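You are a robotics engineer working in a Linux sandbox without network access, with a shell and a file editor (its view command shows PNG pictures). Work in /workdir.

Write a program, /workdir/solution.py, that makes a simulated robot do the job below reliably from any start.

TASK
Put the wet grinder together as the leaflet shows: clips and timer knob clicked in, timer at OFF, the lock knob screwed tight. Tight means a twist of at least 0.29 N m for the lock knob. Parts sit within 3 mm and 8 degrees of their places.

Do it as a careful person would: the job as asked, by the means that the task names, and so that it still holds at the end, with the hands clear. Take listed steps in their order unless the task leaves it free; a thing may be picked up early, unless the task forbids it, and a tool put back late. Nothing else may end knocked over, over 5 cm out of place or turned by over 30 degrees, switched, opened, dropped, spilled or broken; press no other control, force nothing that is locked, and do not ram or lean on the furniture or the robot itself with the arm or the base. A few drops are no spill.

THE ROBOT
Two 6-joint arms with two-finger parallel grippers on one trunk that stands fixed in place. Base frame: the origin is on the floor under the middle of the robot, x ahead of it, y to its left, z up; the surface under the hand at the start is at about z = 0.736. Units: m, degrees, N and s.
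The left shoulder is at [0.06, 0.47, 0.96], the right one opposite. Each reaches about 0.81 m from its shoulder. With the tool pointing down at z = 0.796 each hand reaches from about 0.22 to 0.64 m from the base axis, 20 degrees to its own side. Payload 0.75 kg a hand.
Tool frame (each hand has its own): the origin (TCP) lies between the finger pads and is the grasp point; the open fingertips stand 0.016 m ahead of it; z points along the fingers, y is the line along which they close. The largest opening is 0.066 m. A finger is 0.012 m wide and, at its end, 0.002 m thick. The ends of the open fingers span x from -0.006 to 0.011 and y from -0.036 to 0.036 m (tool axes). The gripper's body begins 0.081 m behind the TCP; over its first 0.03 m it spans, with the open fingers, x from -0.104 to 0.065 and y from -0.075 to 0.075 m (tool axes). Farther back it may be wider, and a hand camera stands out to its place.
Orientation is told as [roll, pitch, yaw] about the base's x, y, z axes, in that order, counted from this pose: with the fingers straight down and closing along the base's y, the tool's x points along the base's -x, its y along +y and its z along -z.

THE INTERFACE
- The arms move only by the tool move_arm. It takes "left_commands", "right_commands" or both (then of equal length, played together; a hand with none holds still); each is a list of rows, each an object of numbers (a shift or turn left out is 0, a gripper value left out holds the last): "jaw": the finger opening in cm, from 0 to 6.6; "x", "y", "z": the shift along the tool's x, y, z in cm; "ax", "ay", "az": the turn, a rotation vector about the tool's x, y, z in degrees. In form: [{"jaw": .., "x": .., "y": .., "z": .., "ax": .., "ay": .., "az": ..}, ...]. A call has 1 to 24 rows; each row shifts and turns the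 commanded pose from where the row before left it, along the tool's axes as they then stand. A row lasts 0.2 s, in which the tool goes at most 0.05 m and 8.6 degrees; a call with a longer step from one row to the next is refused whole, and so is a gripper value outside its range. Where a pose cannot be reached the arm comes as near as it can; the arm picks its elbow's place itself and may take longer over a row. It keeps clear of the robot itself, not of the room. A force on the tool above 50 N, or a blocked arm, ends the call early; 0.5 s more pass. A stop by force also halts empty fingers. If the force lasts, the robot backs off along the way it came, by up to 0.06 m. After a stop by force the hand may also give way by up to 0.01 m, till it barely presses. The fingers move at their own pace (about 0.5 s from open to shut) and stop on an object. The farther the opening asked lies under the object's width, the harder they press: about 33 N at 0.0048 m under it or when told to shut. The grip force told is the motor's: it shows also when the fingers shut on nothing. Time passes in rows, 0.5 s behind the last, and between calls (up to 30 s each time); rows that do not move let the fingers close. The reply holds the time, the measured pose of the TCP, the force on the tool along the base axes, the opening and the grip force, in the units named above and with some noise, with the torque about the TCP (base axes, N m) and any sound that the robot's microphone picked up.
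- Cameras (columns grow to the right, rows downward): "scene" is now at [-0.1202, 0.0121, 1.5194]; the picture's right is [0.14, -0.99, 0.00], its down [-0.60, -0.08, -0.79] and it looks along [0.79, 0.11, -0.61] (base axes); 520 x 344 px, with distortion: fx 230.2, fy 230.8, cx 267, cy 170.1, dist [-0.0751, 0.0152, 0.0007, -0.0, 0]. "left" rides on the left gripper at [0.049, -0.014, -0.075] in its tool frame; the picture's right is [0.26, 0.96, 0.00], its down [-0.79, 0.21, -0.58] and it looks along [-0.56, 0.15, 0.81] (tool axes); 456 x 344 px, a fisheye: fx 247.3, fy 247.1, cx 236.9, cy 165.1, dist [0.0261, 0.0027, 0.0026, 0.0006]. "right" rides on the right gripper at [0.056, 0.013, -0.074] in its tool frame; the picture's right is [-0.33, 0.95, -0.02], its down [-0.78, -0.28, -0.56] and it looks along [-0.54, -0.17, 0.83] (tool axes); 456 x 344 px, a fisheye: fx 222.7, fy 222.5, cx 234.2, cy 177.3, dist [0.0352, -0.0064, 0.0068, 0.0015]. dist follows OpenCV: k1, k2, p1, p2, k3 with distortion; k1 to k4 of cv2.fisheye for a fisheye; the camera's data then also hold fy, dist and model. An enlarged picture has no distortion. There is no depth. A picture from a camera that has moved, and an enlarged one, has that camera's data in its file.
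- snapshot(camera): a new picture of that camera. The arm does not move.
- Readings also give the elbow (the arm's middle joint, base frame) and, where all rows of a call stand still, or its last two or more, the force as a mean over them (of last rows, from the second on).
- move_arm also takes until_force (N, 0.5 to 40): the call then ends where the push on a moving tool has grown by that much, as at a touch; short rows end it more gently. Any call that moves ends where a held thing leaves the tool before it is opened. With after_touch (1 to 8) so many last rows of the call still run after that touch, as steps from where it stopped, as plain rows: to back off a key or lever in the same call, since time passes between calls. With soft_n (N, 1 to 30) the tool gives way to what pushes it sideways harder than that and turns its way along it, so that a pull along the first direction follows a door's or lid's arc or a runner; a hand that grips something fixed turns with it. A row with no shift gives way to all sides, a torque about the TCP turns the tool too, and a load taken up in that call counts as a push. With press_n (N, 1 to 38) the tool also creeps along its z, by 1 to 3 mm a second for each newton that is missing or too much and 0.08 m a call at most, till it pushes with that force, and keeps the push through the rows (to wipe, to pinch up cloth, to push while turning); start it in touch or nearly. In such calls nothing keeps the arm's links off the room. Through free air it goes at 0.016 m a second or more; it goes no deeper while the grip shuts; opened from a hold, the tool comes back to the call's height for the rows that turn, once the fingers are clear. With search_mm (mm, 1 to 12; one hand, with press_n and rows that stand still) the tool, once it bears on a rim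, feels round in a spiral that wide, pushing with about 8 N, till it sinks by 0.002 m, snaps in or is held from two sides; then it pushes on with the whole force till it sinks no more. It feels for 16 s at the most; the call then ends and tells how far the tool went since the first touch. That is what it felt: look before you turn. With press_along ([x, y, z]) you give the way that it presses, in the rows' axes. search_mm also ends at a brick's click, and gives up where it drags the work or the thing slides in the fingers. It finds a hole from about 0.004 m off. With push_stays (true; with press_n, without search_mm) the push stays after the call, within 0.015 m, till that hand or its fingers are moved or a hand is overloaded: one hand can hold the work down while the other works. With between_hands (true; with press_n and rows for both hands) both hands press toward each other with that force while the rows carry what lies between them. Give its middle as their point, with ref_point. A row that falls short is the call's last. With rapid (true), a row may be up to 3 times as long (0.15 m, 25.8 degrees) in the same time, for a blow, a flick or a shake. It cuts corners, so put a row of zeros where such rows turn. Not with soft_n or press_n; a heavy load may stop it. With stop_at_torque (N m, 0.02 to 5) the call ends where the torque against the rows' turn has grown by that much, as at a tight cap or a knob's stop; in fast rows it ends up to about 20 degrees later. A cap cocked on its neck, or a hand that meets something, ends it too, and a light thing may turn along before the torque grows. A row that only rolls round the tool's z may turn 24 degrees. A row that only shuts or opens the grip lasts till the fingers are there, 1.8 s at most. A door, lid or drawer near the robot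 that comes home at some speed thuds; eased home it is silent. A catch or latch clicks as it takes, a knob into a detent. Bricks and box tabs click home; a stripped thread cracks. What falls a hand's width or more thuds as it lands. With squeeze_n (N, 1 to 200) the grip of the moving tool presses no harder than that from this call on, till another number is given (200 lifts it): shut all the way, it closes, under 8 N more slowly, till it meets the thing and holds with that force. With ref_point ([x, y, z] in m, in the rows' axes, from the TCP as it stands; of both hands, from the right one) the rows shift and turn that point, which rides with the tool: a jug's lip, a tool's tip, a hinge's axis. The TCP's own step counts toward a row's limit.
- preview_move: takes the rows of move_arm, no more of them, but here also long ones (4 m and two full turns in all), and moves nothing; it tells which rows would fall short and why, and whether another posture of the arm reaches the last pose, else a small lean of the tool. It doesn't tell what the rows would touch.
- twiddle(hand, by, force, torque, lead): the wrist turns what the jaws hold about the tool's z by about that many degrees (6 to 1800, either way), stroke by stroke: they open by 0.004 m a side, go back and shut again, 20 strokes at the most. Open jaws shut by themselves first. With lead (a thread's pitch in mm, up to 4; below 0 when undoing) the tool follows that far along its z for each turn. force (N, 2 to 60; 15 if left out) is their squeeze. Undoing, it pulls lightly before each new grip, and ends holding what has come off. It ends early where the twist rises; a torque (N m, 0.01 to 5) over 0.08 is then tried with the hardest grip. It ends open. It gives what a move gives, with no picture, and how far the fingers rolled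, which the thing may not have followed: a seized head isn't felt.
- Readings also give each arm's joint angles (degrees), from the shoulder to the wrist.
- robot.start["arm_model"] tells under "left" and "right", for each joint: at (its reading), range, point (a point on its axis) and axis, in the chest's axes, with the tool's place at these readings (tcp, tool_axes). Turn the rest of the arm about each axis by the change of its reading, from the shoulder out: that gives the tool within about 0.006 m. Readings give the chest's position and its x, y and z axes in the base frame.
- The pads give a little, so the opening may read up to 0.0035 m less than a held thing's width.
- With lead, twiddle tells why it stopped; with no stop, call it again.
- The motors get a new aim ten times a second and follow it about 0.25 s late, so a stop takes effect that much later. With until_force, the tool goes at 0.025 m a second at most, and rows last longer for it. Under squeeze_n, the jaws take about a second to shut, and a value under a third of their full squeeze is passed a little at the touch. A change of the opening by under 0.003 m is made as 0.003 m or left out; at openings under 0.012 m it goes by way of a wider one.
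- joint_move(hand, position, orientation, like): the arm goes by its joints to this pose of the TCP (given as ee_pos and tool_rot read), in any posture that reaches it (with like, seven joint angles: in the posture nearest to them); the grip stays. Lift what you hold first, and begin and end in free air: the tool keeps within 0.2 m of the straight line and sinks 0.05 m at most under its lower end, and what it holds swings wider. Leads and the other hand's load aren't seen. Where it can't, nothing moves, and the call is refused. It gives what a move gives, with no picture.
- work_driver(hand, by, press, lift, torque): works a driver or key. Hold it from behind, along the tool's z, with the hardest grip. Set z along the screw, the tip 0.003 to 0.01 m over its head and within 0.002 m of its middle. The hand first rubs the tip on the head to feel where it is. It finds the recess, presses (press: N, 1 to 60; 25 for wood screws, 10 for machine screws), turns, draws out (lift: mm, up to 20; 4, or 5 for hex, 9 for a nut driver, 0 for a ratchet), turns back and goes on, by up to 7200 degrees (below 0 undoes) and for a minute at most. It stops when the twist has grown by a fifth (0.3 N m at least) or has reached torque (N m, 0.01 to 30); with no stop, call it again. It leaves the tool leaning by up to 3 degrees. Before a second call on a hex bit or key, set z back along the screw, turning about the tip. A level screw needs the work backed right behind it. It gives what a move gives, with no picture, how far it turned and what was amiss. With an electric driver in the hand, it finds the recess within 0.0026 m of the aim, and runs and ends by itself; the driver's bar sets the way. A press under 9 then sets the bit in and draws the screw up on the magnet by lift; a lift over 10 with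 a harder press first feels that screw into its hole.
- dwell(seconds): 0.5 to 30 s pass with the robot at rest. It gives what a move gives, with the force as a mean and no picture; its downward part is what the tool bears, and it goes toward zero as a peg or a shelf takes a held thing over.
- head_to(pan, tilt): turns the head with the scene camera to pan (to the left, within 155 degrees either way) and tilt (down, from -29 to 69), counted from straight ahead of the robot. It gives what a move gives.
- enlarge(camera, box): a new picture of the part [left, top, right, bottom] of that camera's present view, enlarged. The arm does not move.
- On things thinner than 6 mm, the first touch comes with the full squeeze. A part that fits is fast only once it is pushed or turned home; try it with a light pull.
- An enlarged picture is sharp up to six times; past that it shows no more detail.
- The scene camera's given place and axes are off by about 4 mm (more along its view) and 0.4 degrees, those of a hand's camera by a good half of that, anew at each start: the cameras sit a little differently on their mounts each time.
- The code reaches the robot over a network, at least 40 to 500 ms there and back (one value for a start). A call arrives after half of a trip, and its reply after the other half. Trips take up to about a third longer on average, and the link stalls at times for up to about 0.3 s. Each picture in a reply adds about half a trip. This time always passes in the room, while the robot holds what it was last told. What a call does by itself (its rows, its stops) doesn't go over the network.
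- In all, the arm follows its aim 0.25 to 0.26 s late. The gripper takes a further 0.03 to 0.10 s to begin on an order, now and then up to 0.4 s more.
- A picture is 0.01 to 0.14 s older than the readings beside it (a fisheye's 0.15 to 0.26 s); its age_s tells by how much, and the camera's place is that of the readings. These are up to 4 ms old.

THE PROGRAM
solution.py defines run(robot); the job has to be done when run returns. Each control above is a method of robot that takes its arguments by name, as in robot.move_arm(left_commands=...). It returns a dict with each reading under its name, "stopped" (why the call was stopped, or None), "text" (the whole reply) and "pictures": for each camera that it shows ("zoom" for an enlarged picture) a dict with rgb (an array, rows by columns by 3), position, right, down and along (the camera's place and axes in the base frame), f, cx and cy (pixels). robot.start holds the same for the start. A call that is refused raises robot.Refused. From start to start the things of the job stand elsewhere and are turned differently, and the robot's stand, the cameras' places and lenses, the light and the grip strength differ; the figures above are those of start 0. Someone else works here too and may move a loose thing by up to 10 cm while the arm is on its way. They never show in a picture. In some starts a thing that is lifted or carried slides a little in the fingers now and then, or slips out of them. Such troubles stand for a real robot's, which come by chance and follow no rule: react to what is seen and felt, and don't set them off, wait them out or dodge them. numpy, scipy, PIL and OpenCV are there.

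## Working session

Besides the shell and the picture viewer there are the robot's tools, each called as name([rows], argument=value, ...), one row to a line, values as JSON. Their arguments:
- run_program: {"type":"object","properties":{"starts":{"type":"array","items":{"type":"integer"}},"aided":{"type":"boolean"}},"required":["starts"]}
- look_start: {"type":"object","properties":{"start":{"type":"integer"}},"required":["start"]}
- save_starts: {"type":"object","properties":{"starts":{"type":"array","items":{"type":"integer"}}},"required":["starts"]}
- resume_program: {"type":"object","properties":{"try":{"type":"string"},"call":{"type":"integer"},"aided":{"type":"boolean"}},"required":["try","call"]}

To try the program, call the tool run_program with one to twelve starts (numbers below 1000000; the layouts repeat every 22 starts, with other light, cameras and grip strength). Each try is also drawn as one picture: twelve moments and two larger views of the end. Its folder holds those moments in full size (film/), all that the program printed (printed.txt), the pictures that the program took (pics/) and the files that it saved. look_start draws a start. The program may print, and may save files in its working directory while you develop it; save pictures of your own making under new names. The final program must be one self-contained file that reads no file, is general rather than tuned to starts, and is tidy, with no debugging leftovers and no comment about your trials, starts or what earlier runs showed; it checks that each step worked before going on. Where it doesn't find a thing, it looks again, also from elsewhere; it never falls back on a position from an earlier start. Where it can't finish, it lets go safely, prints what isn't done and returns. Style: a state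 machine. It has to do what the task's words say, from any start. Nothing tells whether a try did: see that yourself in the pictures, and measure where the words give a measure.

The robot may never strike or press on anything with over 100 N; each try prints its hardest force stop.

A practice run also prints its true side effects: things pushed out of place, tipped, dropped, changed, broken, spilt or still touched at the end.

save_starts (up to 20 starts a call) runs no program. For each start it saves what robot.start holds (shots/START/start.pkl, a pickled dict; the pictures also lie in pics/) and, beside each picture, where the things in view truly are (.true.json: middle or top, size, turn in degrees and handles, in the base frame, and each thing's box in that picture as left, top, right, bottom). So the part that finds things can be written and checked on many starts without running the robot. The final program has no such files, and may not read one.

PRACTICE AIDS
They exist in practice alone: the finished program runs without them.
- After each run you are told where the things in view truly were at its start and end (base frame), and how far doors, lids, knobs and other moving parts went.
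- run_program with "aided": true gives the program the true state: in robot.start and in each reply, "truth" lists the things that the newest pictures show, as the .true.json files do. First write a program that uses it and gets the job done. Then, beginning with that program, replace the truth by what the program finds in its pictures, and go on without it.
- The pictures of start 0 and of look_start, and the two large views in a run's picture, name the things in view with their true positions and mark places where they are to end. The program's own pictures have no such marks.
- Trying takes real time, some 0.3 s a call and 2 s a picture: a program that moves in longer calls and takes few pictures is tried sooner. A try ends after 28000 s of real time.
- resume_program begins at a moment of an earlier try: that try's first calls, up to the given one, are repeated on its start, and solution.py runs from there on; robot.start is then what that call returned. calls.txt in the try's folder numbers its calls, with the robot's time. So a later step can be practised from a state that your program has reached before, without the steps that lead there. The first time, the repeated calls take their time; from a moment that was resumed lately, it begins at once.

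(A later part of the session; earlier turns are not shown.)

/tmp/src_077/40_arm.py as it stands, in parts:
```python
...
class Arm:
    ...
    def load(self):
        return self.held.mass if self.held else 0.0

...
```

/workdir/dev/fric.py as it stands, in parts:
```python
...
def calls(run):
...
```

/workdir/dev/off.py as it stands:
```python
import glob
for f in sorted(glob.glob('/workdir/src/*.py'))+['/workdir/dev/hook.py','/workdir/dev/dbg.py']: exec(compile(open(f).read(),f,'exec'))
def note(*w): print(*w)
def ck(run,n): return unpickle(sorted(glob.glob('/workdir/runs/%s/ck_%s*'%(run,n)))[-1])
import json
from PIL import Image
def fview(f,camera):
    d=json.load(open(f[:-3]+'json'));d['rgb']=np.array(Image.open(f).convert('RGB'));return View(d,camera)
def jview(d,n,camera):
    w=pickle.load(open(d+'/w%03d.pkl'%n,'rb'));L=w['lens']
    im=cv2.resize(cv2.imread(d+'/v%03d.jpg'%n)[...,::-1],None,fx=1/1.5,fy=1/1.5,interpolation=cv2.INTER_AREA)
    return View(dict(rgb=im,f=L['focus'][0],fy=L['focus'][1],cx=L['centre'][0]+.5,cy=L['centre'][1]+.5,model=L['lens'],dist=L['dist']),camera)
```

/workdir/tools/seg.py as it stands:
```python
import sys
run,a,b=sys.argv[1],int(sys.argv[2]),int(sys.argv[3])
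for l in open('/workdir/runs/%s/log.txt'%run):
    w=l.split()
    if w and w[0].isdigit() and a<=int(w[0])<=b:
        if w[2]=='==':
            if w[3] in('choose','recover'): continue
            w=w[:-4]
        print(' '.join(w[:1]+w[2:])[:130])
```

```bash
cd /workdir; sed -i "s/<60 or/<78 or/; s/0\[67\]/0[789]/" /tmp/cl.py /tmp/cl2.py; python /tmp/cl.py | cut -c1-120; python /tmp/cl2.py; for r in runs/078*; do echo $r; grep -h "SOUND\|TROUBLE" $r/log.txt | cut -c1-90 | sed 's/ [0-9]*s SOUND//; s/heard: //' | tr '\n' ' '; echo; grep " screw " $r/log.txt | tail -2 | cut -d' ' -f3- | tr '\n' ';'; echo; done
```

```text
078_start121 229 [-1.2 -0.  -0.2  0.1 -3.5  0.9] hx -2.3 [-0.7 -0.2 -0.8] [-2.1 -2.  33.6] True [-0.246, -0.043, 0.067, 
078_start121 299 [-0.4  1.8 -0.7  0.4 -2.6  1.2] hx -1.2 [-0.1 -0.4 -2.4] [-0.9 -0.2 31.1] True [0.3, -0.9, 1.5, -1.0, 2
078_start122 197 [-1.3 -0.2  0.1 -0.  -3.3 -1.3] hx -2.3 [-1.2 -0.6 -0.9] [-1.7 -0.7 32.3] True [0.4, 0.7, 0.2, 0.0, -0.
078_start122 246 [-0.6  0.2  0.5  0.3 -3.6 -0.2] hx -1.6 [-0.5 -1.1 -0.7] [-0.6 -0.9 32.9] True [0.9, -0.5, 0.5, 0.1, 1.
078_start123 204 [-1.8  0.4 -1.2  0.3  1.  -1.6] hx -1.5 [-1.1 -0.9 -0.7] [-1.5 -0.1 33.6] True [0.0, -0.9, 0.1, -0.0, 0
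078_start123 261 [-1.6  0.2 -1.  -0.2 -3.6  0.1] hx -2.6 [-0.8  0.  -1.5] [-1.8  0.7 34.1] True [-1.2, 0.2, 0.0, 0.5, 0.
078_start124 223 [-0.7  0.5 -2.6  0.2 -2.7 -0. ] hx -1.5 [-0.4 -0.1 -2.6] [-2.4  1.1 30.3] True [-1.3, 1.1, 0.0, 0.1, 0.
078_start124 259 [ 0.   0.3 -3.2  0.3 -2.1  1.1] hx -0.6 [ 0.1  1.1 -4. ] [-0.2  1.  24. ] right arm was stopped: stoppe
078_start125 307 [-0.6  0.1 -0.5 -0.3 -3.3 -0.5] hx -1.6 [0. 0. 0.] [-0.2  0.9 34.4] True [0.1, -0.4, 0.2, 0.0, 0.0, -1.
078_start125 383 [-1.7 -0.6 -0.  -0.1 -2.7 -0.7] hx -2.5 [ 0.1 -0.1  0.1] [-0.3 -0.1 34.2] True [0.3, 0.1, 0.1, 0.1, -0.
078_start128 190 [ 0.6  0.3 -0.7 -0.2 -4.   0.1] hx -0.6 [ 0.2 -0.4 -4. ] [ 1.3  0.8 35. ] True [0.101, -0.238, 0.131, 0
078_start128 217 no look 221 418s seated clip True [-0.026, 0.211, -0.02, -0.064, -0.
078_start129 205 [-1.2 -0.4 -1.6  0.4  2.1 -0.1] hx -0.5 [ 0.   0.2 -0. ] [-0.3 -0.6 35.1] True [-0.833, -0.101, -0.125,
078_start129 251 [-0.   0.4 -0.6  0.  -2.7  0.2] hx -0.8 [-0.1  0.5 -3.1] [-0.7 -0.4 32.3] True [-0.578, 0.556, -0.052, 
078 121 right 7.5 58.0 [[-0.7, -0.6, 0.4], [-0.6, -0.8, 0.6]] [-1.6] 14 21 27
078 121 right 6.0 58.1 [[-0.5, -0.4, 0.2], [-0.5, -0.4, 0.4]] [-0.607] 14 21
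078 122 right 3.9 58.2 [[-0.2, 0.0, 0.6], [-0.3, 0.1, 0.7]] [-1.2] 14
078 122 right 2.7 58.1 [[1.2, 1.3, 1.5], [1.1, 1.6, 2.0]] [0.221] 14
078 123 right 3.1 69.9 [[-0.7, 0.2, 1.1], [-0.8, 0.2, 0.3]] [-2.4] 14
078 123 right 2.7 61.9 [[-0.4, -1.0, -1.1], [-0.4, -1.1, -1.1]] [0.4] 14
078 124 right 4.0 58.3 [[-0.4, -0.6, 0.0], [-0.5, -0.3, -0.0]] [-2.3] 14
078 124 right 1.7 32.2 [[0.0, -0.4, 0.3], [-0.0, -0.4, 0.2]] [-1.8] 14
078 125 left 3.9 58.0 [[-0.9, -1.1, 0.9], [-0.7, -1.7, 0.8]] [-0.052] 14
078 125 left 1.0 70.0 [[0.3, 0.3, -0.3], [-0.0, 0.3, -4.5]] [-1.4] 14
078 128 right 1.6 4.1 [[-0.7, 0.4, -0.9], [-0.7, 0.6, -0.6]] [-0.1] 14
078 128 right 2.3 31.6 [[-0.6, -0.3, 0.3], [-0.6, -0.3, 0.4]] [0.0] 
078 129 right 2.1 70.1 [[-0.3, 0.3, 1.2], [-0.4, 0.4, 1.1]] [-0.394] 14
078 129 right 2.2 65.9 [[-0.3, -0.3, 0.1], [-0.4, -0.1, 0.3]] [0.241] 14 21 27 32 H H 14
126 [0.14 0.51 1.12 1.69 2.69]
runs/078_start121
256 ['snap'] 331 ['snap'] 580 ['snap'] 
screw -75.0 0.33 0.36 23.4 0.092;screw -40.0 0.52 0.36 30.4 0.086;
runs/078_start122
213 ['snap'] 264 ['snap'] 535 ['snap'] 
screw -75.0 0.39 0.37 23.4 -0.107;screw -40.0 0.56 0.37 30.4 -0.184;
runs/078_start123
223 ['snap'] 277 ['snap'] 537 ['snap'] 
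screw -75.0 0.085 0.22 18 0.163;screw -75.0 0.73 0.22 23.4 0.159;
runs/078_start124
86 181s TROUBLE the left arm was stopped: stopped in row 17 (left hand): the arm was block 242 ['snap'] 263 538s TROUBLE the right arm was stopped: stopped in row 4 (right hand): the held thing  284 ['snap'] 551 ['snap'] 
screw -75.0 0.01 0.28 18 -0.089;screw -75.0 0.77 0.28 23.4 -0.209;
runs/078_start125
149 278s TROUBLE the fingers did not get hold of the cradle 316 ['snap'] 326 692s TROUBLE no good hold brings the clip to its place 392 ['snap'] 670 ['snap'] 
screw -75.0 0.06 0.07 18 -1.4;screw -75.0 0.55 0.07 23.4 -1.6;
runs/078_start128
197 ['snap'] 217 ['snap'] 330 624s TROUBLE the right arm was stopped: stopped in row 4 (right hand): the force on th 453 900s TROUBLE the fingers did not get hold of the cover 503 ['snap'] 
screw -75.0 0.058 0.346 22 -0.202;screw -75.0 1.0 0.346 28.6 -0.374;
runs/078_start129
212 ['snap'] 296 ['snap'] 519 ['snap'] 
screw -75.0 -0.03 0.07 18 -0.9;screw -75.0 0.8 0.07 23.4 -1.2;
```

View /workdir/runs/078_start125/film.png

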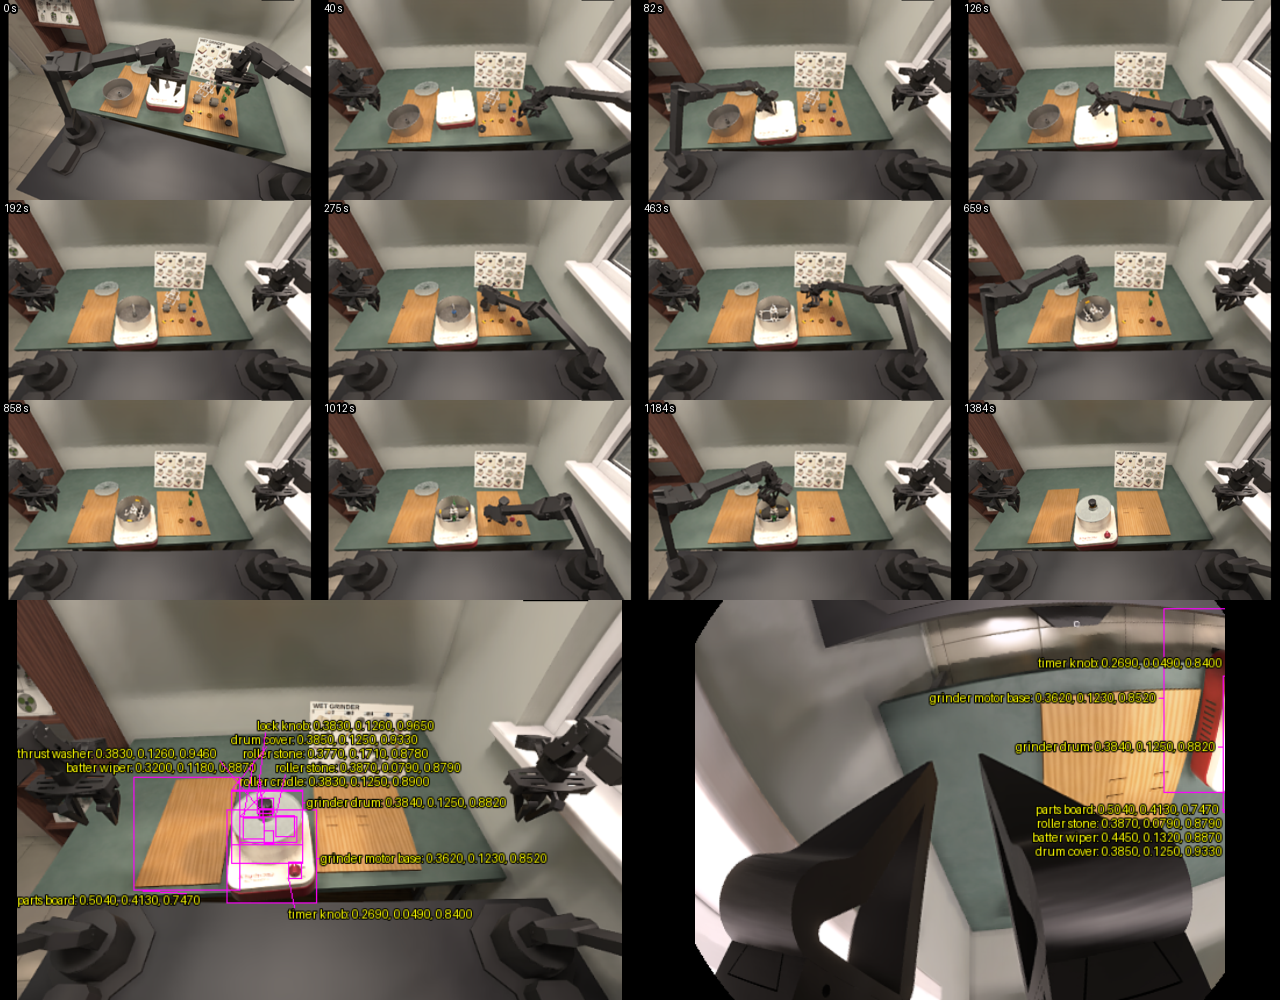

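```bash
cd /workdir && python tools/seg.py 078_start124 257 275; python - <<'E'
import pickle
C={c[0]:c for c in pickle.load(open('/workdir/runs/078_start124/calls.pkl','rb'))}
for n in (259,262,263,264): print(n,str(C[n][2])[:60],C[n][3]['time_s'],C[n][3]['right_gripper_width'],C[n][3]['right_grip_force'],C[n][3]['right_ee_pos'],C[n][3]['right_contact_force'],C[n][3]['stopped'])
import glob
for d in sorted(glob.glob('/workdir/runs/078*')):
    for n,k,kw,r in pickle.load(open(d+'/calls.pkl','rb')):
        for s in('left','right'):
            rows=kw.get(s+'_commands')
            if rows and len(rows)==1 and 'jaw' in rows[0] and rows[0]['jaw']>0 and rows[0]['jaw']/100-r[s+'_gripper_width']>.002: print(d[-3:],n,len(rows[0]),round(rows[0]['jaw'],2),r[s+'_gripper_width'],r[s+'_grip_force'])
E
python tools/seg.py 078_start125 320 345; python tools/seg.py 078_start128 322 336; python tools/seg.py 078_start128 448 456
```

```text
257 look 6 base:0.78/204 crad:0.66/442 ston:0.21/179 clip:0.84/65
258 look 5 base:0.94/31 crad:0.70/79 ston:0.10/144 clip:0.77/132
258 align [-0.3, -0.2, 1.5, 0.4, -0.1, -0.1] [-0.042, -0.508, -0.399, 0.618, 0.2, -0.426]
258 == insert clip
259 insert 0 [1.2, -0.7, -1.8] [6.6, 5.4, 11.3]
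259 == release clip
260 look 6 base:0.83/131 crad:0.58/395 clip:0.75/50
261 look 4 drum:0.37/99 crad:0.38/72 ston:0.15/104 clip:0.71/100
263 TROUBLE the right arm was stopped: stopped in row 4 (right hand): the held thing left the tool; the commanded pose is now the 
268 look 6 base:0.79/181 crad:0.59/262
268 == click clip
268 == turn_cradle clip
268 stroke right 30.0 30.0 14.7
270 look 8 base:0.40/69 crad:0.71/770 clip:0.64/25
271 at grip [1.0, -0.4, 1.8]
272 width 24.6 25.6
259 {'right_commands': [{'x': 0.2703294232800166, 'y': 0.0434483 532.9 0.0243 33.3 [0.4416, 0.0636, 0.9197] [6.6, 5.4, 11.3] None
262 {'right_commands': [{'jaw': 3.23063724272754}]} 536.2 0.0333 2.7 [0.4405, 0.0639, 0.9157] [5.9, 3.2, 6.6] None
263 {'right_commands': [{'x': 2.6206857884922474, 'y': 0.2158767 538.1 0.0322 0.0 [0.4406, 0.0634, 0.9437] [0.0, -0.9, -0.1] stopped in row 4 (right hand): the held thing left the tool; the commanded pose is now the measured one
264 {'right_commands': [{'jaw': 3.92}]} 539.1 0.0393 0.1 [0.4406, 0.0634, 0.9437] [-2.5, -2.1, -1.4] None
320 look 4 crad:0.72/426 ston:0.16/223 clip:0.82/40
320 clicked True True [0.1, -0.1, 0.1, -0.1, -0.4, -1.2]
320 == tick_off clip
320 == examine clip
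324 look 4 base:0.89/72 clip:0.60/56
324 look 4 base:0.89/72 clip:0.58/57
326 look 4 base:0.92/71 clip:0.57/57
326 look 4 base:0.92/71 clip:0.55/58
326 TROUBLE no good hold brings the clip to its place
330 look 6 base:0.80/176 crad:0.62/237 ston:0.29/85
330 plan clip right 57.8 39.8 True 0.0
330 == pick clip
332 look 3 base:0.66/73 clip:0.73/120
334 at grip [-0.399, 0.322, -0.857]
335 width 24.2 25.2
336 == carry clip
336 == set_aside clip
339 look 4 base:0.92/120 clip:0.69/100 slee:0.20/25
340 look 3 base:0.95/97 clip:0.76/196
322 look 10 base:0.62/29 crad:0.69/394 lock:0.59/212
322 align [0.4, -0.2, -3.1, -0.7, 0.1, 4.7] [-0.244, -0.061, -0.252, -0.213, -0.796, 0.045]
324 look 10 base:0.91/12 crad:0.71/405 lock:0.54/213
324 align [-0.3, 4.4, 5.0, 1.1, -0.5, -9.9] [-0.118, 0.05, -0.243, 0.091, -0.499, 0.009]
326 look 10 base:0.74/18 crad:0.72/444 ston:0.39/169 ston:0.38/70 lock:0.56/212
326 align [0.3, 2.2, 0.1, -0.1, 0.3, 0.4] [-0.16, 0.057, -0.296, 0.117, -0.822, 0.005]
330 TROUBLE the right arm was stopped: stopped in row 4 (right hand): the force on the tool passed its limit at 50 N (the readings
331 look 10 base:0.84/153 crad:0.52/167 wipe:0.34/25
331 == align lock knob
332 look 10 base:0.67/20 crad:0.69/442 lock:0.57/212
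332 align [-0.1, 0.0, -0.3, -0.3, 0.1, 10.1] [-0.2, 0.1, -0.2, 0.3, -1.0, -0.0]
335 look 10 base:0.76/25 crad:0.72/397 lock:0.57/210
335 align [0.8, -0.2, -1.8, -0.3, 0.4, -0.4] [-0.3, 0.1, -0.2, 0.5, -1.1, -0.1]
450 look 1 cove:0.58/544
450 look 1 cove:0.66/540
453 at grip [2.5, -0.6, 4.2]
453 TROUBLE the fingers did not get hold of the cover
```

run_program(starts=[130,131,132,136,139,142,150])

```text
start 130: the program ran to its end; ended at 1497 s after 701 calls; force stops 0; side effects: none; picture: runs/079_start130/film.png
truly, at the start (base frame, m): grinder motor base middle [0.566, -0.02, 0.843], turned -78.0 degrees; drive coupling middle [0.417, -0.205, 0.753], turned -46.0 degrees; grinder drum middle [0.388, 0.289, 0.792], turned 112.0 degrees; seal collar middle [0.405, -0.272, 0.752], turned 162.0 degrees; roller cradle middle [0.69, -0.275, 0.778], turned -69.0 degrees; roller stone middle [0.573, -0.208, 0.774], turned 97.0 degrees; batter wiper middle [0.716, -0.413, 0.768], turned -175.0 degrees; roller stone middle [0.578, -0.325, 0.774], turned 92.0 degrees; batter wiper middle [0.612, -0.417, 0.768], turned -153.0 degrees; pressure sleeve middle [0.551, 0.395, 0.758], turned -71.0 degrees; thrust washer middle [0.447, -0.341, 0.752], turned -125.0 degrees; drum cover middle [0.749, 0.274, 0.761], turned -33.0 degrees; axle clip middle [0.501, -0.234, 0.752], turned -176.0 degrees; axle clip middle [0.488, -0.307, 0.759], turned 91.0 degrees; lock knob middle [0.415, -0.433, 0.761], turned -52.0 degrees; timer knob middle [0.508, -0.365, 0.759], turned -103.0 degrees
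truly, at the end (base frame, m): grinder motor base middle [0.438, -0.002, 0.843], turned -74.0 degrees; grinder drum middle [0.458, 0.004, 0.872], turned 49.0 degrees; seal collar middle [0.458, 0.003, 0.88], turned -136.0 degrees; roller cradle middle [0.458, 0.004, 0.88], turned 106.0 degrees; roller stone middle [0.446, 0.047, 0.868], turned -74.0 degrees; batter wiper middle [0.517, 0.02, 0.877], turned -76.0 degrees; roller stone middle [0.47, -0.039, 0.868], turned -74.0 degrees; batter wiper middle [0.4, -0.013, 0.877], turned 106.0 degrees; pressure sleeve middle [0.458, 0.003, 0.92], turned -142.0 degrees; thrust washer middle [0.458, 0.003, 0.933], turned -147.0 degrees; drum cover middle [0.458, 0.004, 0.92], turned -122.0 degrees; axle clip middle [0.439, 0.072, 0.886], turned -75.0 degrees; axle clip middle [0.478, -0.065, 0.886], turned 107.0 degrees; lock knob middle [0.458, 0.003, 0.951], turned -42.0 degrees; timer knob middle [0.363, -0.089, 0.831], turned -73.0 degrees
the right arm was stopped: stopped in row 5 (right hand): the held thing left the tool; the commanded pose is now the measured one
the cradle has slipped out of the fingers
The grinder is put together.
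left: []

start 131: the program ran to its end; ended at 1412 s after 726 calls; force stops 1, the hardest at 50 N; side effects: none; picture: runs/079_start131/film.png
truly, at the start (base frame, m): grinder motor base middle [0.439, -0.055, 0.845], turned -90.0 degrees; drive coupling middle [0.299, -0.282, 0.751], turned 119.0 degrees; grinder drum middle [0.286, 0.204, 0.789], turned 153.0 degrees; seal collar middle [0.311, -0.358, 0.75], turned 112.0 degrees; roller cradle middle [0.568, -0.281, 0.777], turned -86.0 degrees; roller stone middle [0.388, -0.238, 0.773], turned -126.0 degrees; batter wiper middle [0.562, -0.419, 0.766], turned -69.0 degrees; roller stone middle [0.463, -0.369, 0.773], turned -80.0 degrees; batter wiper middle [0.485, -0.425, 0.766], turned 108.0 degrees; pressure sleeve middle [0.403, 0.32, 0.753], turned 170.0 degrees; thrust washer middle [0.324, -0.399, 0.749], turned -126.0 degrees; drum cover middle [0.609, 0.245, 0.756], turned -103.0 degrees; axle clip middle [0.354, -0.345, 0.75], turned 35.0 degrees; axle clip middle [0.404, -0.368, 0.75], turned 142.0 degrees; lock knob middle [0.35, -0.467, 0.759], turned 106.0 degrees; timer knob middle [0.375, -0.407, 0.757], turned -56.0 degrees
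truly, at the end (base frame, m): grinder motor base middle [0.362, -0.041, 0.845], turned -89.0 degrees; grinder drum middle [0.383, -0.041, 0.875], turned -157.0 degrees; seal collar middle [0.383, -0.04, 0.884], turned -144.0 degrees; roller cradle middle [0.383, -0.04, 0.884], turned -33.0 degrees; roller stone middle [0.344, -0.015, 0.872], turned 148.0 degrees; batter wiper middle [0.562, -0.419, 0.766], turned -69.0 degrees; roller stone middle [0.423, -0.066, 0.872], turned -32.0 degrees; batter wiper middle [0.485, -0.425, 0.766], turned 108.0 degrees; pressure sleeve middle [0.403, 0.32, 0.753], turned 170.0 degrees; thrust washer middle [0.324, -0.399, 0.749], turned -126.0 degrees; drum cover middle [0.609, 0.245, 0.756], turned -103.0 degrees; axle clip middle [0.447, -0.081, 0.891], turned 146.0 degrees; lock knob middle [0.35, -0.467, 0.759], turned 106.0 degrees; timer knob middle [0.376, -0.407, 0.757], turned -56.0 degrees; parts board middle [0.463, -0.363, 0.741], turned -84.0 degrees; parts board middle [0.427, 0.24, 0.739], turned -83.0 degrees
the right arm was stopped: stopped in row 4 (right hand): the held thing left the tool; the commanded pose is now the measured one
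the coupling has slipped out of the fingers
the clip is not to be seen
no good hold brings the clip to its place
no good hold brings the clip to its place
the clip is not where it was
no good hold brings the clip to its place
the clip is not to be seen
the clip is not to be seen
the clip is not where it was
no good hold brings the clip to its place
no good hold brings the clip to its place
the clip is not to be seen
Not put on: clip, wiper, wiper, sleeve, washer, lock knob, cover, timer knob
left: ['clip']

start 132: the program ran to its end; ended at 1253 s after 635 calls; force stops 0; side effects: none; picture: runs/079_start132/film.png
truly, at the start (base frame, m): grinder motor base middle [0.596, 0.03, 0.845], turned -89.0 degrees; drive coupling middle [0.418, -0.153, 0.751], turned 49.0 degrees; grinder drum middle [0.5, 0.331, 0.791], turned 11.0 degrees; seal collar middle [0.384, -0.247, 0.75], turned -4.0 degrees; roller cradle middle [0.687, -0.236, 0.778], turned 76.0 degrees; roller stone middle [0.562, -0.151, 0.773], turned 152.0 degrees; batter wiper middle [0.704, -0.355, 0.767], turned 80.0 degrees; roller stone middle [0.557, -0.284, 0.773], turned 85.0 degrees; batter wiper middle [0.514, -0.353, 0.767], turned 113.0 degrees; thrust washer middle [0.4, -0.288, 0.75], turned -83.0 degrees; drum cover middle [0.767, 0.286, 0.759], turned -15.0 degrees; axle clip middle [0.439, -0.21, 0.75], turned 93.0 degrees; axle clip middle [0.478, -0.256, 0.75], turned -153.0 degrees; lock knob middle [0.419, -0.365, 0.76], turned -104.0 degrees; timer knob middle [0.45, -0.307, 0.758], turned 152.0 degrees; parts board middle [0.558, -0.279, 0.743], turned -93.0 degrees
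truly, at the end (base frame, m): grinder motor base middle [0.418, 0.01, 0.845], turned -91.0 degrees; grinder drum middle [0.439, 0.01, 0.875], turned -15.0 degrees; roller cradle middle [0.439, 0.01, 0.883], turned 88.0 degrees; roller stone middle [0.437, -0.037, 0.871], turned -92.0 degrees; batter wiper middle [0.501, 0.007, 0.88], turned -93.0 degrees; roller stone middle [0.44, 0.056, 0.871], turned 89.0 degrees; batter wiper middle [0.376, 0.012, 0.88], turned 88.0 degrees; pressure sleeve middle [0.439, 0.009, 0.925], turned 128.0 degrees; thrust washer middle [0.439, 0.009, 0.939], turned -96.0 degrees; drum cover middle [0.44, 0.009, 0.925], turned 8.0 degrees; axle clip middle [0.441, 0.083, 0.89], turned -89.0 degrees; axle clip middle [0.436, -0.064, 0.89], turned 88.0 degrees; lock knob middle [0.439, 0.009, 0.957], turned -45.0 degrees; timer knob middle [0.316, -0.052, 0.833], turned -91.0 degrees
the clip is not where it was
The grinder is put together.
left: []

start 136: the program ran to its end; ended at 1138 s after 556 calls; force stops 0; side effects: none; picture: runs/079_start136/film.png
truly, at the start (base frame, m): grinder motor base middle [0.493, 0.037, 0.844], turned -83.0 degrees; drive coupling middle [0.333, -0.192, 0.75], turned 93.0 degrees; grinder drum middle [0.396, 0.334, 0.788], turned 142.0 degrees; seal collar middle [0.449, -0.215, 0.75], turned 175.0 degrees; roller cradle middle [0.636, -0.195, 0.777], turned -54.0 degrees; roller stone middle [0.51, -0.176, 0.773], turned -80.0 degrees; batter wiper middle [0.627, -0.323, 0.766], turned 101.0 degrees; roller stone middle [0.525, -0.279, 0.772], turned 100.0 degrees; batter wiper middle [0.544, -0.372, 0.766], turned 122.0 degrees; thrust washer middle [0.378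, -0.326, 0.749], turned -137.0 degrees; drum cover middle [0.696, 0.332, 0.756], turned 132.0 degrees; axle clip middle [0.425, -0.17, 0.756], turned -25.0 degrees; axle clip middle [0.356, -0.256, 0.75], turned -77.0 degrees; lock knob middle [0.405, -0.382, 0.759], turned -122.0 degrees; timer knob middle [0.442, -0.337, 0.757], turned 168.0 degrees; parts board middle [0.525, -0.274, 0.741], turned -80.0 degrees
truly, at the end (base frame, m): grinder motor base middle [0.396, 0.006, 0.844], turned -85.0 degrees; grinder drum middle [0.418, 0.008, 0.874], turned 137.0 degrees; roller cradle middle [0.418, 0.008, 0.882], turned -84.0 degrees; roller stone middle [0.422, -0.038, 0.87], turned 95.0 degrees; batter wiper middle [0.481, 0.014, 0.879], turned -84.0 degrees; roller stone middle [0.414, 0.052, 0.87], turned 96.0 degrees; batter wiper middle [0.355, 0.001, 0.879], turned 97.0 degrees; pressure sleeve middle [0.418, 0.008, 0.924], turned 163.0 degrees; thrust washer middle [0.417, 0.008, 0.938], turned -162.0 degrees; drum cover middle [0.419, 0.007, 0.924], turned 85.0 degrees; axle clip middle [0.411, 0.082, 0.889], turned -83.0 degrees; axle clip middle [0.425, -0.066, 0.889], turned 94.0 degrees; lock knob middle [0.418, 0.008, 0.957], turned 24.0 degrees; timer knob middle [0.302, -0.067, 0.831], turned -85.0 degrees; parts board middle [0.512, 0.323, 0.739], turned -89.0 degrees
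The grinder is put together.
left: []

start 139: the program ran to its end; ended at 1445 s after 848 calls; force stops 9, the hardest at 50 N; side effects: none; picture: runs/079_start139/film.png
truly, at the start (base frame, m): grinder motor base middle [0.574, 0.039, 0.842], turned 86.0 degrees; drive coupling middle [0.418, -0.191, 0.752], turned 61.0 degrees; grinder drum middle [0.397, 0.275, 0.79], turned 10.0 degrees; seal collar middle [0.416, -0.269, 0.751], turned 128.0 degrees; roller cradle middle [0.681, -0.268, 0.777], turned -81.0 degrees; roller stone middle [0.569, -0.224, 0.774], turned 89.0 degrees; batter wiper middle [0.676, -0.412, 0.767], turned 173.0 degrees; roller stone middle [0.555, -0.31, 0.773], turned 82.0 degrees; batter wiper middle [0.481, -0.332, 0.767], turned 49.0 degrees; pressure sleeve middle [0.529, 0.416, 0.756], turned -174.0 degrees; thrust washer middle [0.389, -0.3, 0.751], turned -71.0 degrees; drum cover middle [0.629, 0.339, 0.759], turned -143.0 degrees; axle clip middle [0.485, -0.211, 0.758], turned 34.0 degrees; axle clip middle [0.454, -0.224, 0.751], turned 52.0 degrees; lock knob middle [0.401, -0.381, 0.76], turned 76.0 degrees; timer knob middle [0.447, -0.352, 0.758], turned -13.0 degrees
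truly, at the end (base frame, m): grinder motor base middle [0.394, 0.037, 0.842], turned 109.0 degrees; grinder drum middle [0.374, 0.031, 0.87], turned -1.0 degrees; roller cradle middle [0.375, 0.03, 0.878], turned -69.0 degrees; roller stone middle [0.36, 0.069, 0.867], turned 111.0 degrees; batter wiper middle [0.431, 0.052, 0.875], turned -69.0 degrees; roller stone middle [0.391, -0.01, 0.867], turned 111.0 degrees; batter wiper middle [0.319, 0.008, 0.875], turned 112.0 degrees; pressure sleeve middle [0.374, 0.03, 0.918], turned 145.0 degrees; thrust washer middle [0.374, 0.03, 0.931], turned -72.0 degrees; drum cover middle [0.375, 0.03, 0.918], turned -152.0 degrees; axle clip middle [0.401, -0.036, 0.884], turned 114.0 degrees; axle clip middle [0.349, 0.096, 0.884], turned -70.0 degrees; lock knob middle [0.374, 0.03, 0.949], turned -22.0 degrees; timer knob middle [0.312, 0.039, 0.927], turned -138.0 degrees; parts board middle [0.522, 0.323, 0.742], turned -76.0 degrees
the left arm was stopped: stopped in row 10 (left hand): the held thing left the tool; the commanded pose is now the measured one
the drum has slipped out of the fingers
the timer knob is not where it was
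the timer knob does not go into its place
the timer knob does not go into its place
the timer knob does not go into its place
the timer knob does not go into its place
the left arm was stopped: stopped in row 4 (left hand): the force on the tool passed its limit at 50 N (the readings are from after the stop); the commanded pose is now the measured one
the left arm was stopped: stopped in row 4 (left hand): the force on the tool passed its limit at 50 N (the readings are from after the stop); the commanded pose is now the measured one
the timer knob has slipped out of the fingers
the left hand has not got to its goal
the left arm was stopped: stopped in row 8 (left hand): the force on the tool passed its limit at 50 N (the readings are from after the stop); the commanded pose is now the measured one
the left arm was stopped: stopped in row 8 (left hand): the force on the tool passed its limit at 50 N (the readings are from after the stop); the commanded pose is now the measured one
the left arm was stopped: stopped in row 5 (left hand): the force on the tool passed its limit at 50 N (the readings are from after the stop); the commanded pose is now the measured one
Not put on: timer knob
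left: ['timer knob']

start 142: the program ran to its end; ended at 1279 s after 596 calls; force stops 1, the hardest at 50 N; side effects: none; picture: runs/079_start142/film.png
truly, at the start (base frame, m): grinder motor base middle [0.532, -0.067, 0.852], turned -90.0 degrees; drive coupling middle [0.289, -0.261, 0.758], turned -79.0 degrees; grinder drum middle [0.417, 0.165, 0.796], turned -160.0 degrees; seal collar middle [0.399, -0.34, 0.757], turned -58.0 degrees; roller cradle middle [0.587, -0.307, 0.784], turned -89.0 degrees; roller stone middle [0.476, -0.287, 0.78], turned 92.0 degrees; batter wiper middle [0.575, -0.447, 0.773], turned -107.0 degrees; roller stone middle [0.48, -0.366, 0.78], turned 87.0 degrees; batter wiper middle [0.453, -0.462, 0.773], turned -15.0 degrees; pressure sleeve middle [0.542, 0.299, 0.761], turned -18.0 degrees; thrust washer middle [0.336, -0.428, 0.756], turned 48.0 degrees; drum cover middle [0.742, 0.2, 0.764], turned 23.0 degrees; axle clip middle [0.419, -0.266, 0.757], turned 96.0 degrees; axle clip middle [0.312, -0.387, 0.757], turned 136.0 degrees; lock knob middle [0.28, -0.474, 0.756], turned 120.0 degrees; timer knob middle [0.382, -0.433, 0.764], turned 40.0 degrees
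truly, at the end (base frame, m): grinder motor base middle [0.365, -0.061, 0.852], turned -90.0 degrees; grinder drum middle [0.386, -0.061, 0.882], turned -105.0 degrees; seal collar middle [0.386, -0.061, 0.891], turned -19.0 degrees; roller cradle middle [0.386, -0.061, 0.891], turned -89.0 degrees; roller stone middle [0.385, -0.014, 0.879], turned 91.0 degrees; batter wiper middle [0.45, -0.06, 0.888], turned -89.0 degrees; roller stone middle [0.387, -0.105, 0.879], turned 91.0 degrees; batter wiper middle [0.323, -0.063, 0.888], turned 91.0 degrees; pressure sleeve middle [0.386, -0.06, 0.933], turned -28.0 degrees; thrust washer middle [0.386, -0.061, 0.947], turned 143.0 degrees; drum cover middle [0.386, -0.061, 0.933], turned 43.0 degrees; axle clip middle [0.384, 0.014, 0.898], turned -89.0 degrees; axle clip middle [0.388, -0.136, 0.898], turned 94.0 degrees; lock knob middle [0.386, -0.061, 0.966], turned -150.0 degrees; timer knob middle [0.263, -0.125, 0.84], turned -90.0 degrees; parts board middle [0.48, -0.389, 0.749], turned -88.0 degrees
the lock knob does not find the thread
the timer knob is not where it was
The grinder is put together.
left: []

start 150: the program ran to its end; ended at 1186 s after 556 calls; force stops 1, the hardest at 50 N; side effects: none; picture: runs/079_start150/film.png
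truly, at the start (base frame, m): grinder motor base middle [0.554, -0.011, 0.86], turned -105.0 degrees; drive coupling middle [0.382, -0.214, 0.766], turned -161.0 degrees; grinder drum middle [0.476, 0.286, 0.806], turned -35.0 degrees; seal collar middle [0.316, -0.256, 0.755], turned -128.0 degrees; roller cradle middle [0.608, -0.27, 0.792], turned 73.0 degrees; roller stone middle [0.508, -0.219, 0.788], turned 86.0 degrees; batter wiper middle [0.642, -0.418, 0.781], turned -69.0 degrees; roller stone middle [0.501, -0.314, 0.788], turned 86.0 degrees; batter wiper middle [0.497, -0.401, 0.781], turned 47.0 degrees; thrust washer middle [0.37, -0.298, 0.764], turned -117.0 degrees; drum cover middle [0.759, 0.244, 0.773], turned -173.0 degrees; axle clip middle [0.444, -0.214, 0.772], turned 116.0 degrees; axle clip middle [0.446, -0.263, 0.772], turned 25.0 degrees; lock knob middle [0.284, -0.374, 0.764], turned 177.0 degrees; timer knob middle [0.411, -0.361, 0.772], turned 165.0 degrees; parts board middle [0.503, -0.309, 0.757], turned -94.0 degrees
truly, at the end (base frame, m): grinder motor base middle [0.403, -0.009, 0.86], turned -97.0 degrees; grinder drum middle [0.425, -0.012, 0.89], turned -67.0 degrees; roller cradle middle [0.425, -0.012, 0.899], turned 85.0 degrees; roller stone middle [0.428, 0.035, 0.887], turned 85.0 degrees; batter wiper middle [0.488, -0.017, 0.895], turned -94.0 degrees; roller stone middle [0.421, -0.058, 0.887], turned 86.0 degrees; batter wiper middle [0.361, -0.007, 0.895], turned 85.0 degrees; pressure sleeve middle [0.424, -0.012, 0.941], turned 51.0 degrees; thrust washer middle [0.424, -0.012, 0.955], turned -144.0 degrees; drum cover middle [0.426, -0.013, 0.941], turned -158.0 degrees; axle clip middle [0.431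, 0.062, 0.906], turned 85.0 degrees; axle clip middle [0.419, -0.086, 0.906], turned -95.0 degrees; lock knob middle [0.424, -0.012, 0.974], turned 74.0 degrees; timer knob middle [0.295, -0.062, 0.848], turned -96.0 degrees; parts board middle [0.502, -0.309, 0.757], turned -94.0 degrees
the left arm was stopped: stopped in row 10 (left hand): the force on the tool passed its limit at 50 N (the readings are from after the stop); the commanded pose is now the measured one
the fingers did not get hold of the collar
the fingers did not get hold of the clip
The grinder is put together.
left: []
```

```bash
cd /workdir && ls runs | tail -16 && grep TROUBLE runs/079_start131/log.txt; echo ----; grep TROUBLE runs/079_start139/log.txt; cat tools/seg.py
```

```text
077_start119
077_start120
078_start121
078_start122
078_start123
078_start124
078_start125
078_start128
078_start129
079_start130
079_start131
079_start132
079_start136
079_start139
079_start142
079_start150
47 85s TROUBLE the right arm was stopped: stopped in row 4 (right hand): the held thing left the tool; the commanded pose is now the measured one
47 85s TROUBLE the coupling has slipped out of the fingers
389 731s TROUBLE the clip is not to be seen
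419 812s TROUBLE no good hold brings the clip to its place
431 849s TROUBLE no good hold brings the clip to its place
444 883s TROUBLE the clip is not where it was
487 974s TROUBLE no good hold brings the clip to its place
547 1068s TROUBLE the clip is not to be seen
601 1165s TROUBLE the clip is not to be seen
629 1216s TROUBLE the clip is not where it was
661 1284s TROUBLE no good hold brings the clip to its place
669 1313s TROUBLE no good hold brings the clip to its place
722 1403s TROUBLE the clip is not to be seen
----
80 143s TROUBLE the left arm was stopped: stopped in row 10 (left hand): the held thing left the tool; the commanded pose is now the measured one
80 143s TROUBLE the drum has slipped out of the fingers
490 960s TROUBLE the timer knob is not where it was
537 1041s TROUBLE the timer knob does not go into its place
560 1068s TROUBLE the timer knob does not go into its place
579 1092s TROUBLE the timer knob does not go into its place
598 1114s TROUBLE the timer knob does not go into its place
600 1118s TROUBLE the left arm was stopped: stopped in row 4 (left hand): the force on the tool passed its limit at 50 N (the readings are from after the stop); the commanded pose is now the measured one
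603 1123s TROUBLE the left arm was stopped: stopped in row 4 (left hand): the force on the tool passed its limit at 50 N (the readings are from after the stop); the commanded pose is now the measured one
603 1123s TROUBLE the timer knob has slipped out of the fingers
743 1302s TROUBLE the left hand has not got to its goal
829 1410s TROUBLE the left arm was stopped: stopped in row 8 (left hand): the force on the tool passed its limit at 50 N (the readings are from after the stop); the commanded pose is now the measured one
832 1414s TROUBLE the left arm was stopped: stopped in row 8 (left hand): the force on the tool passed its limit at 50 N (the readings are from after the stop); the commanded pose is now the measured one
835 1418s TROUBLE the left arm was stopped: stopped in row 5 (left hand): the force on the tool passed its limit at 50 N (the readings are from after the stop); the commanded pose is now the measured one
import sys
run,a,b=sys.argv[1],int(sys.argv[2]),int(sys.argv[3])
for l in open('/workdir/runs/%s/log.txt'%run):
    w=l.split()
    if w and w[0].isdigit() and a<=int(w[0])<=b:
        if w[2]=='==':
            if w[3] in('choose','recover'): continue
            w=w[:-4]
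        print(' '.join(w[:1]+w[2:])[:130])
```

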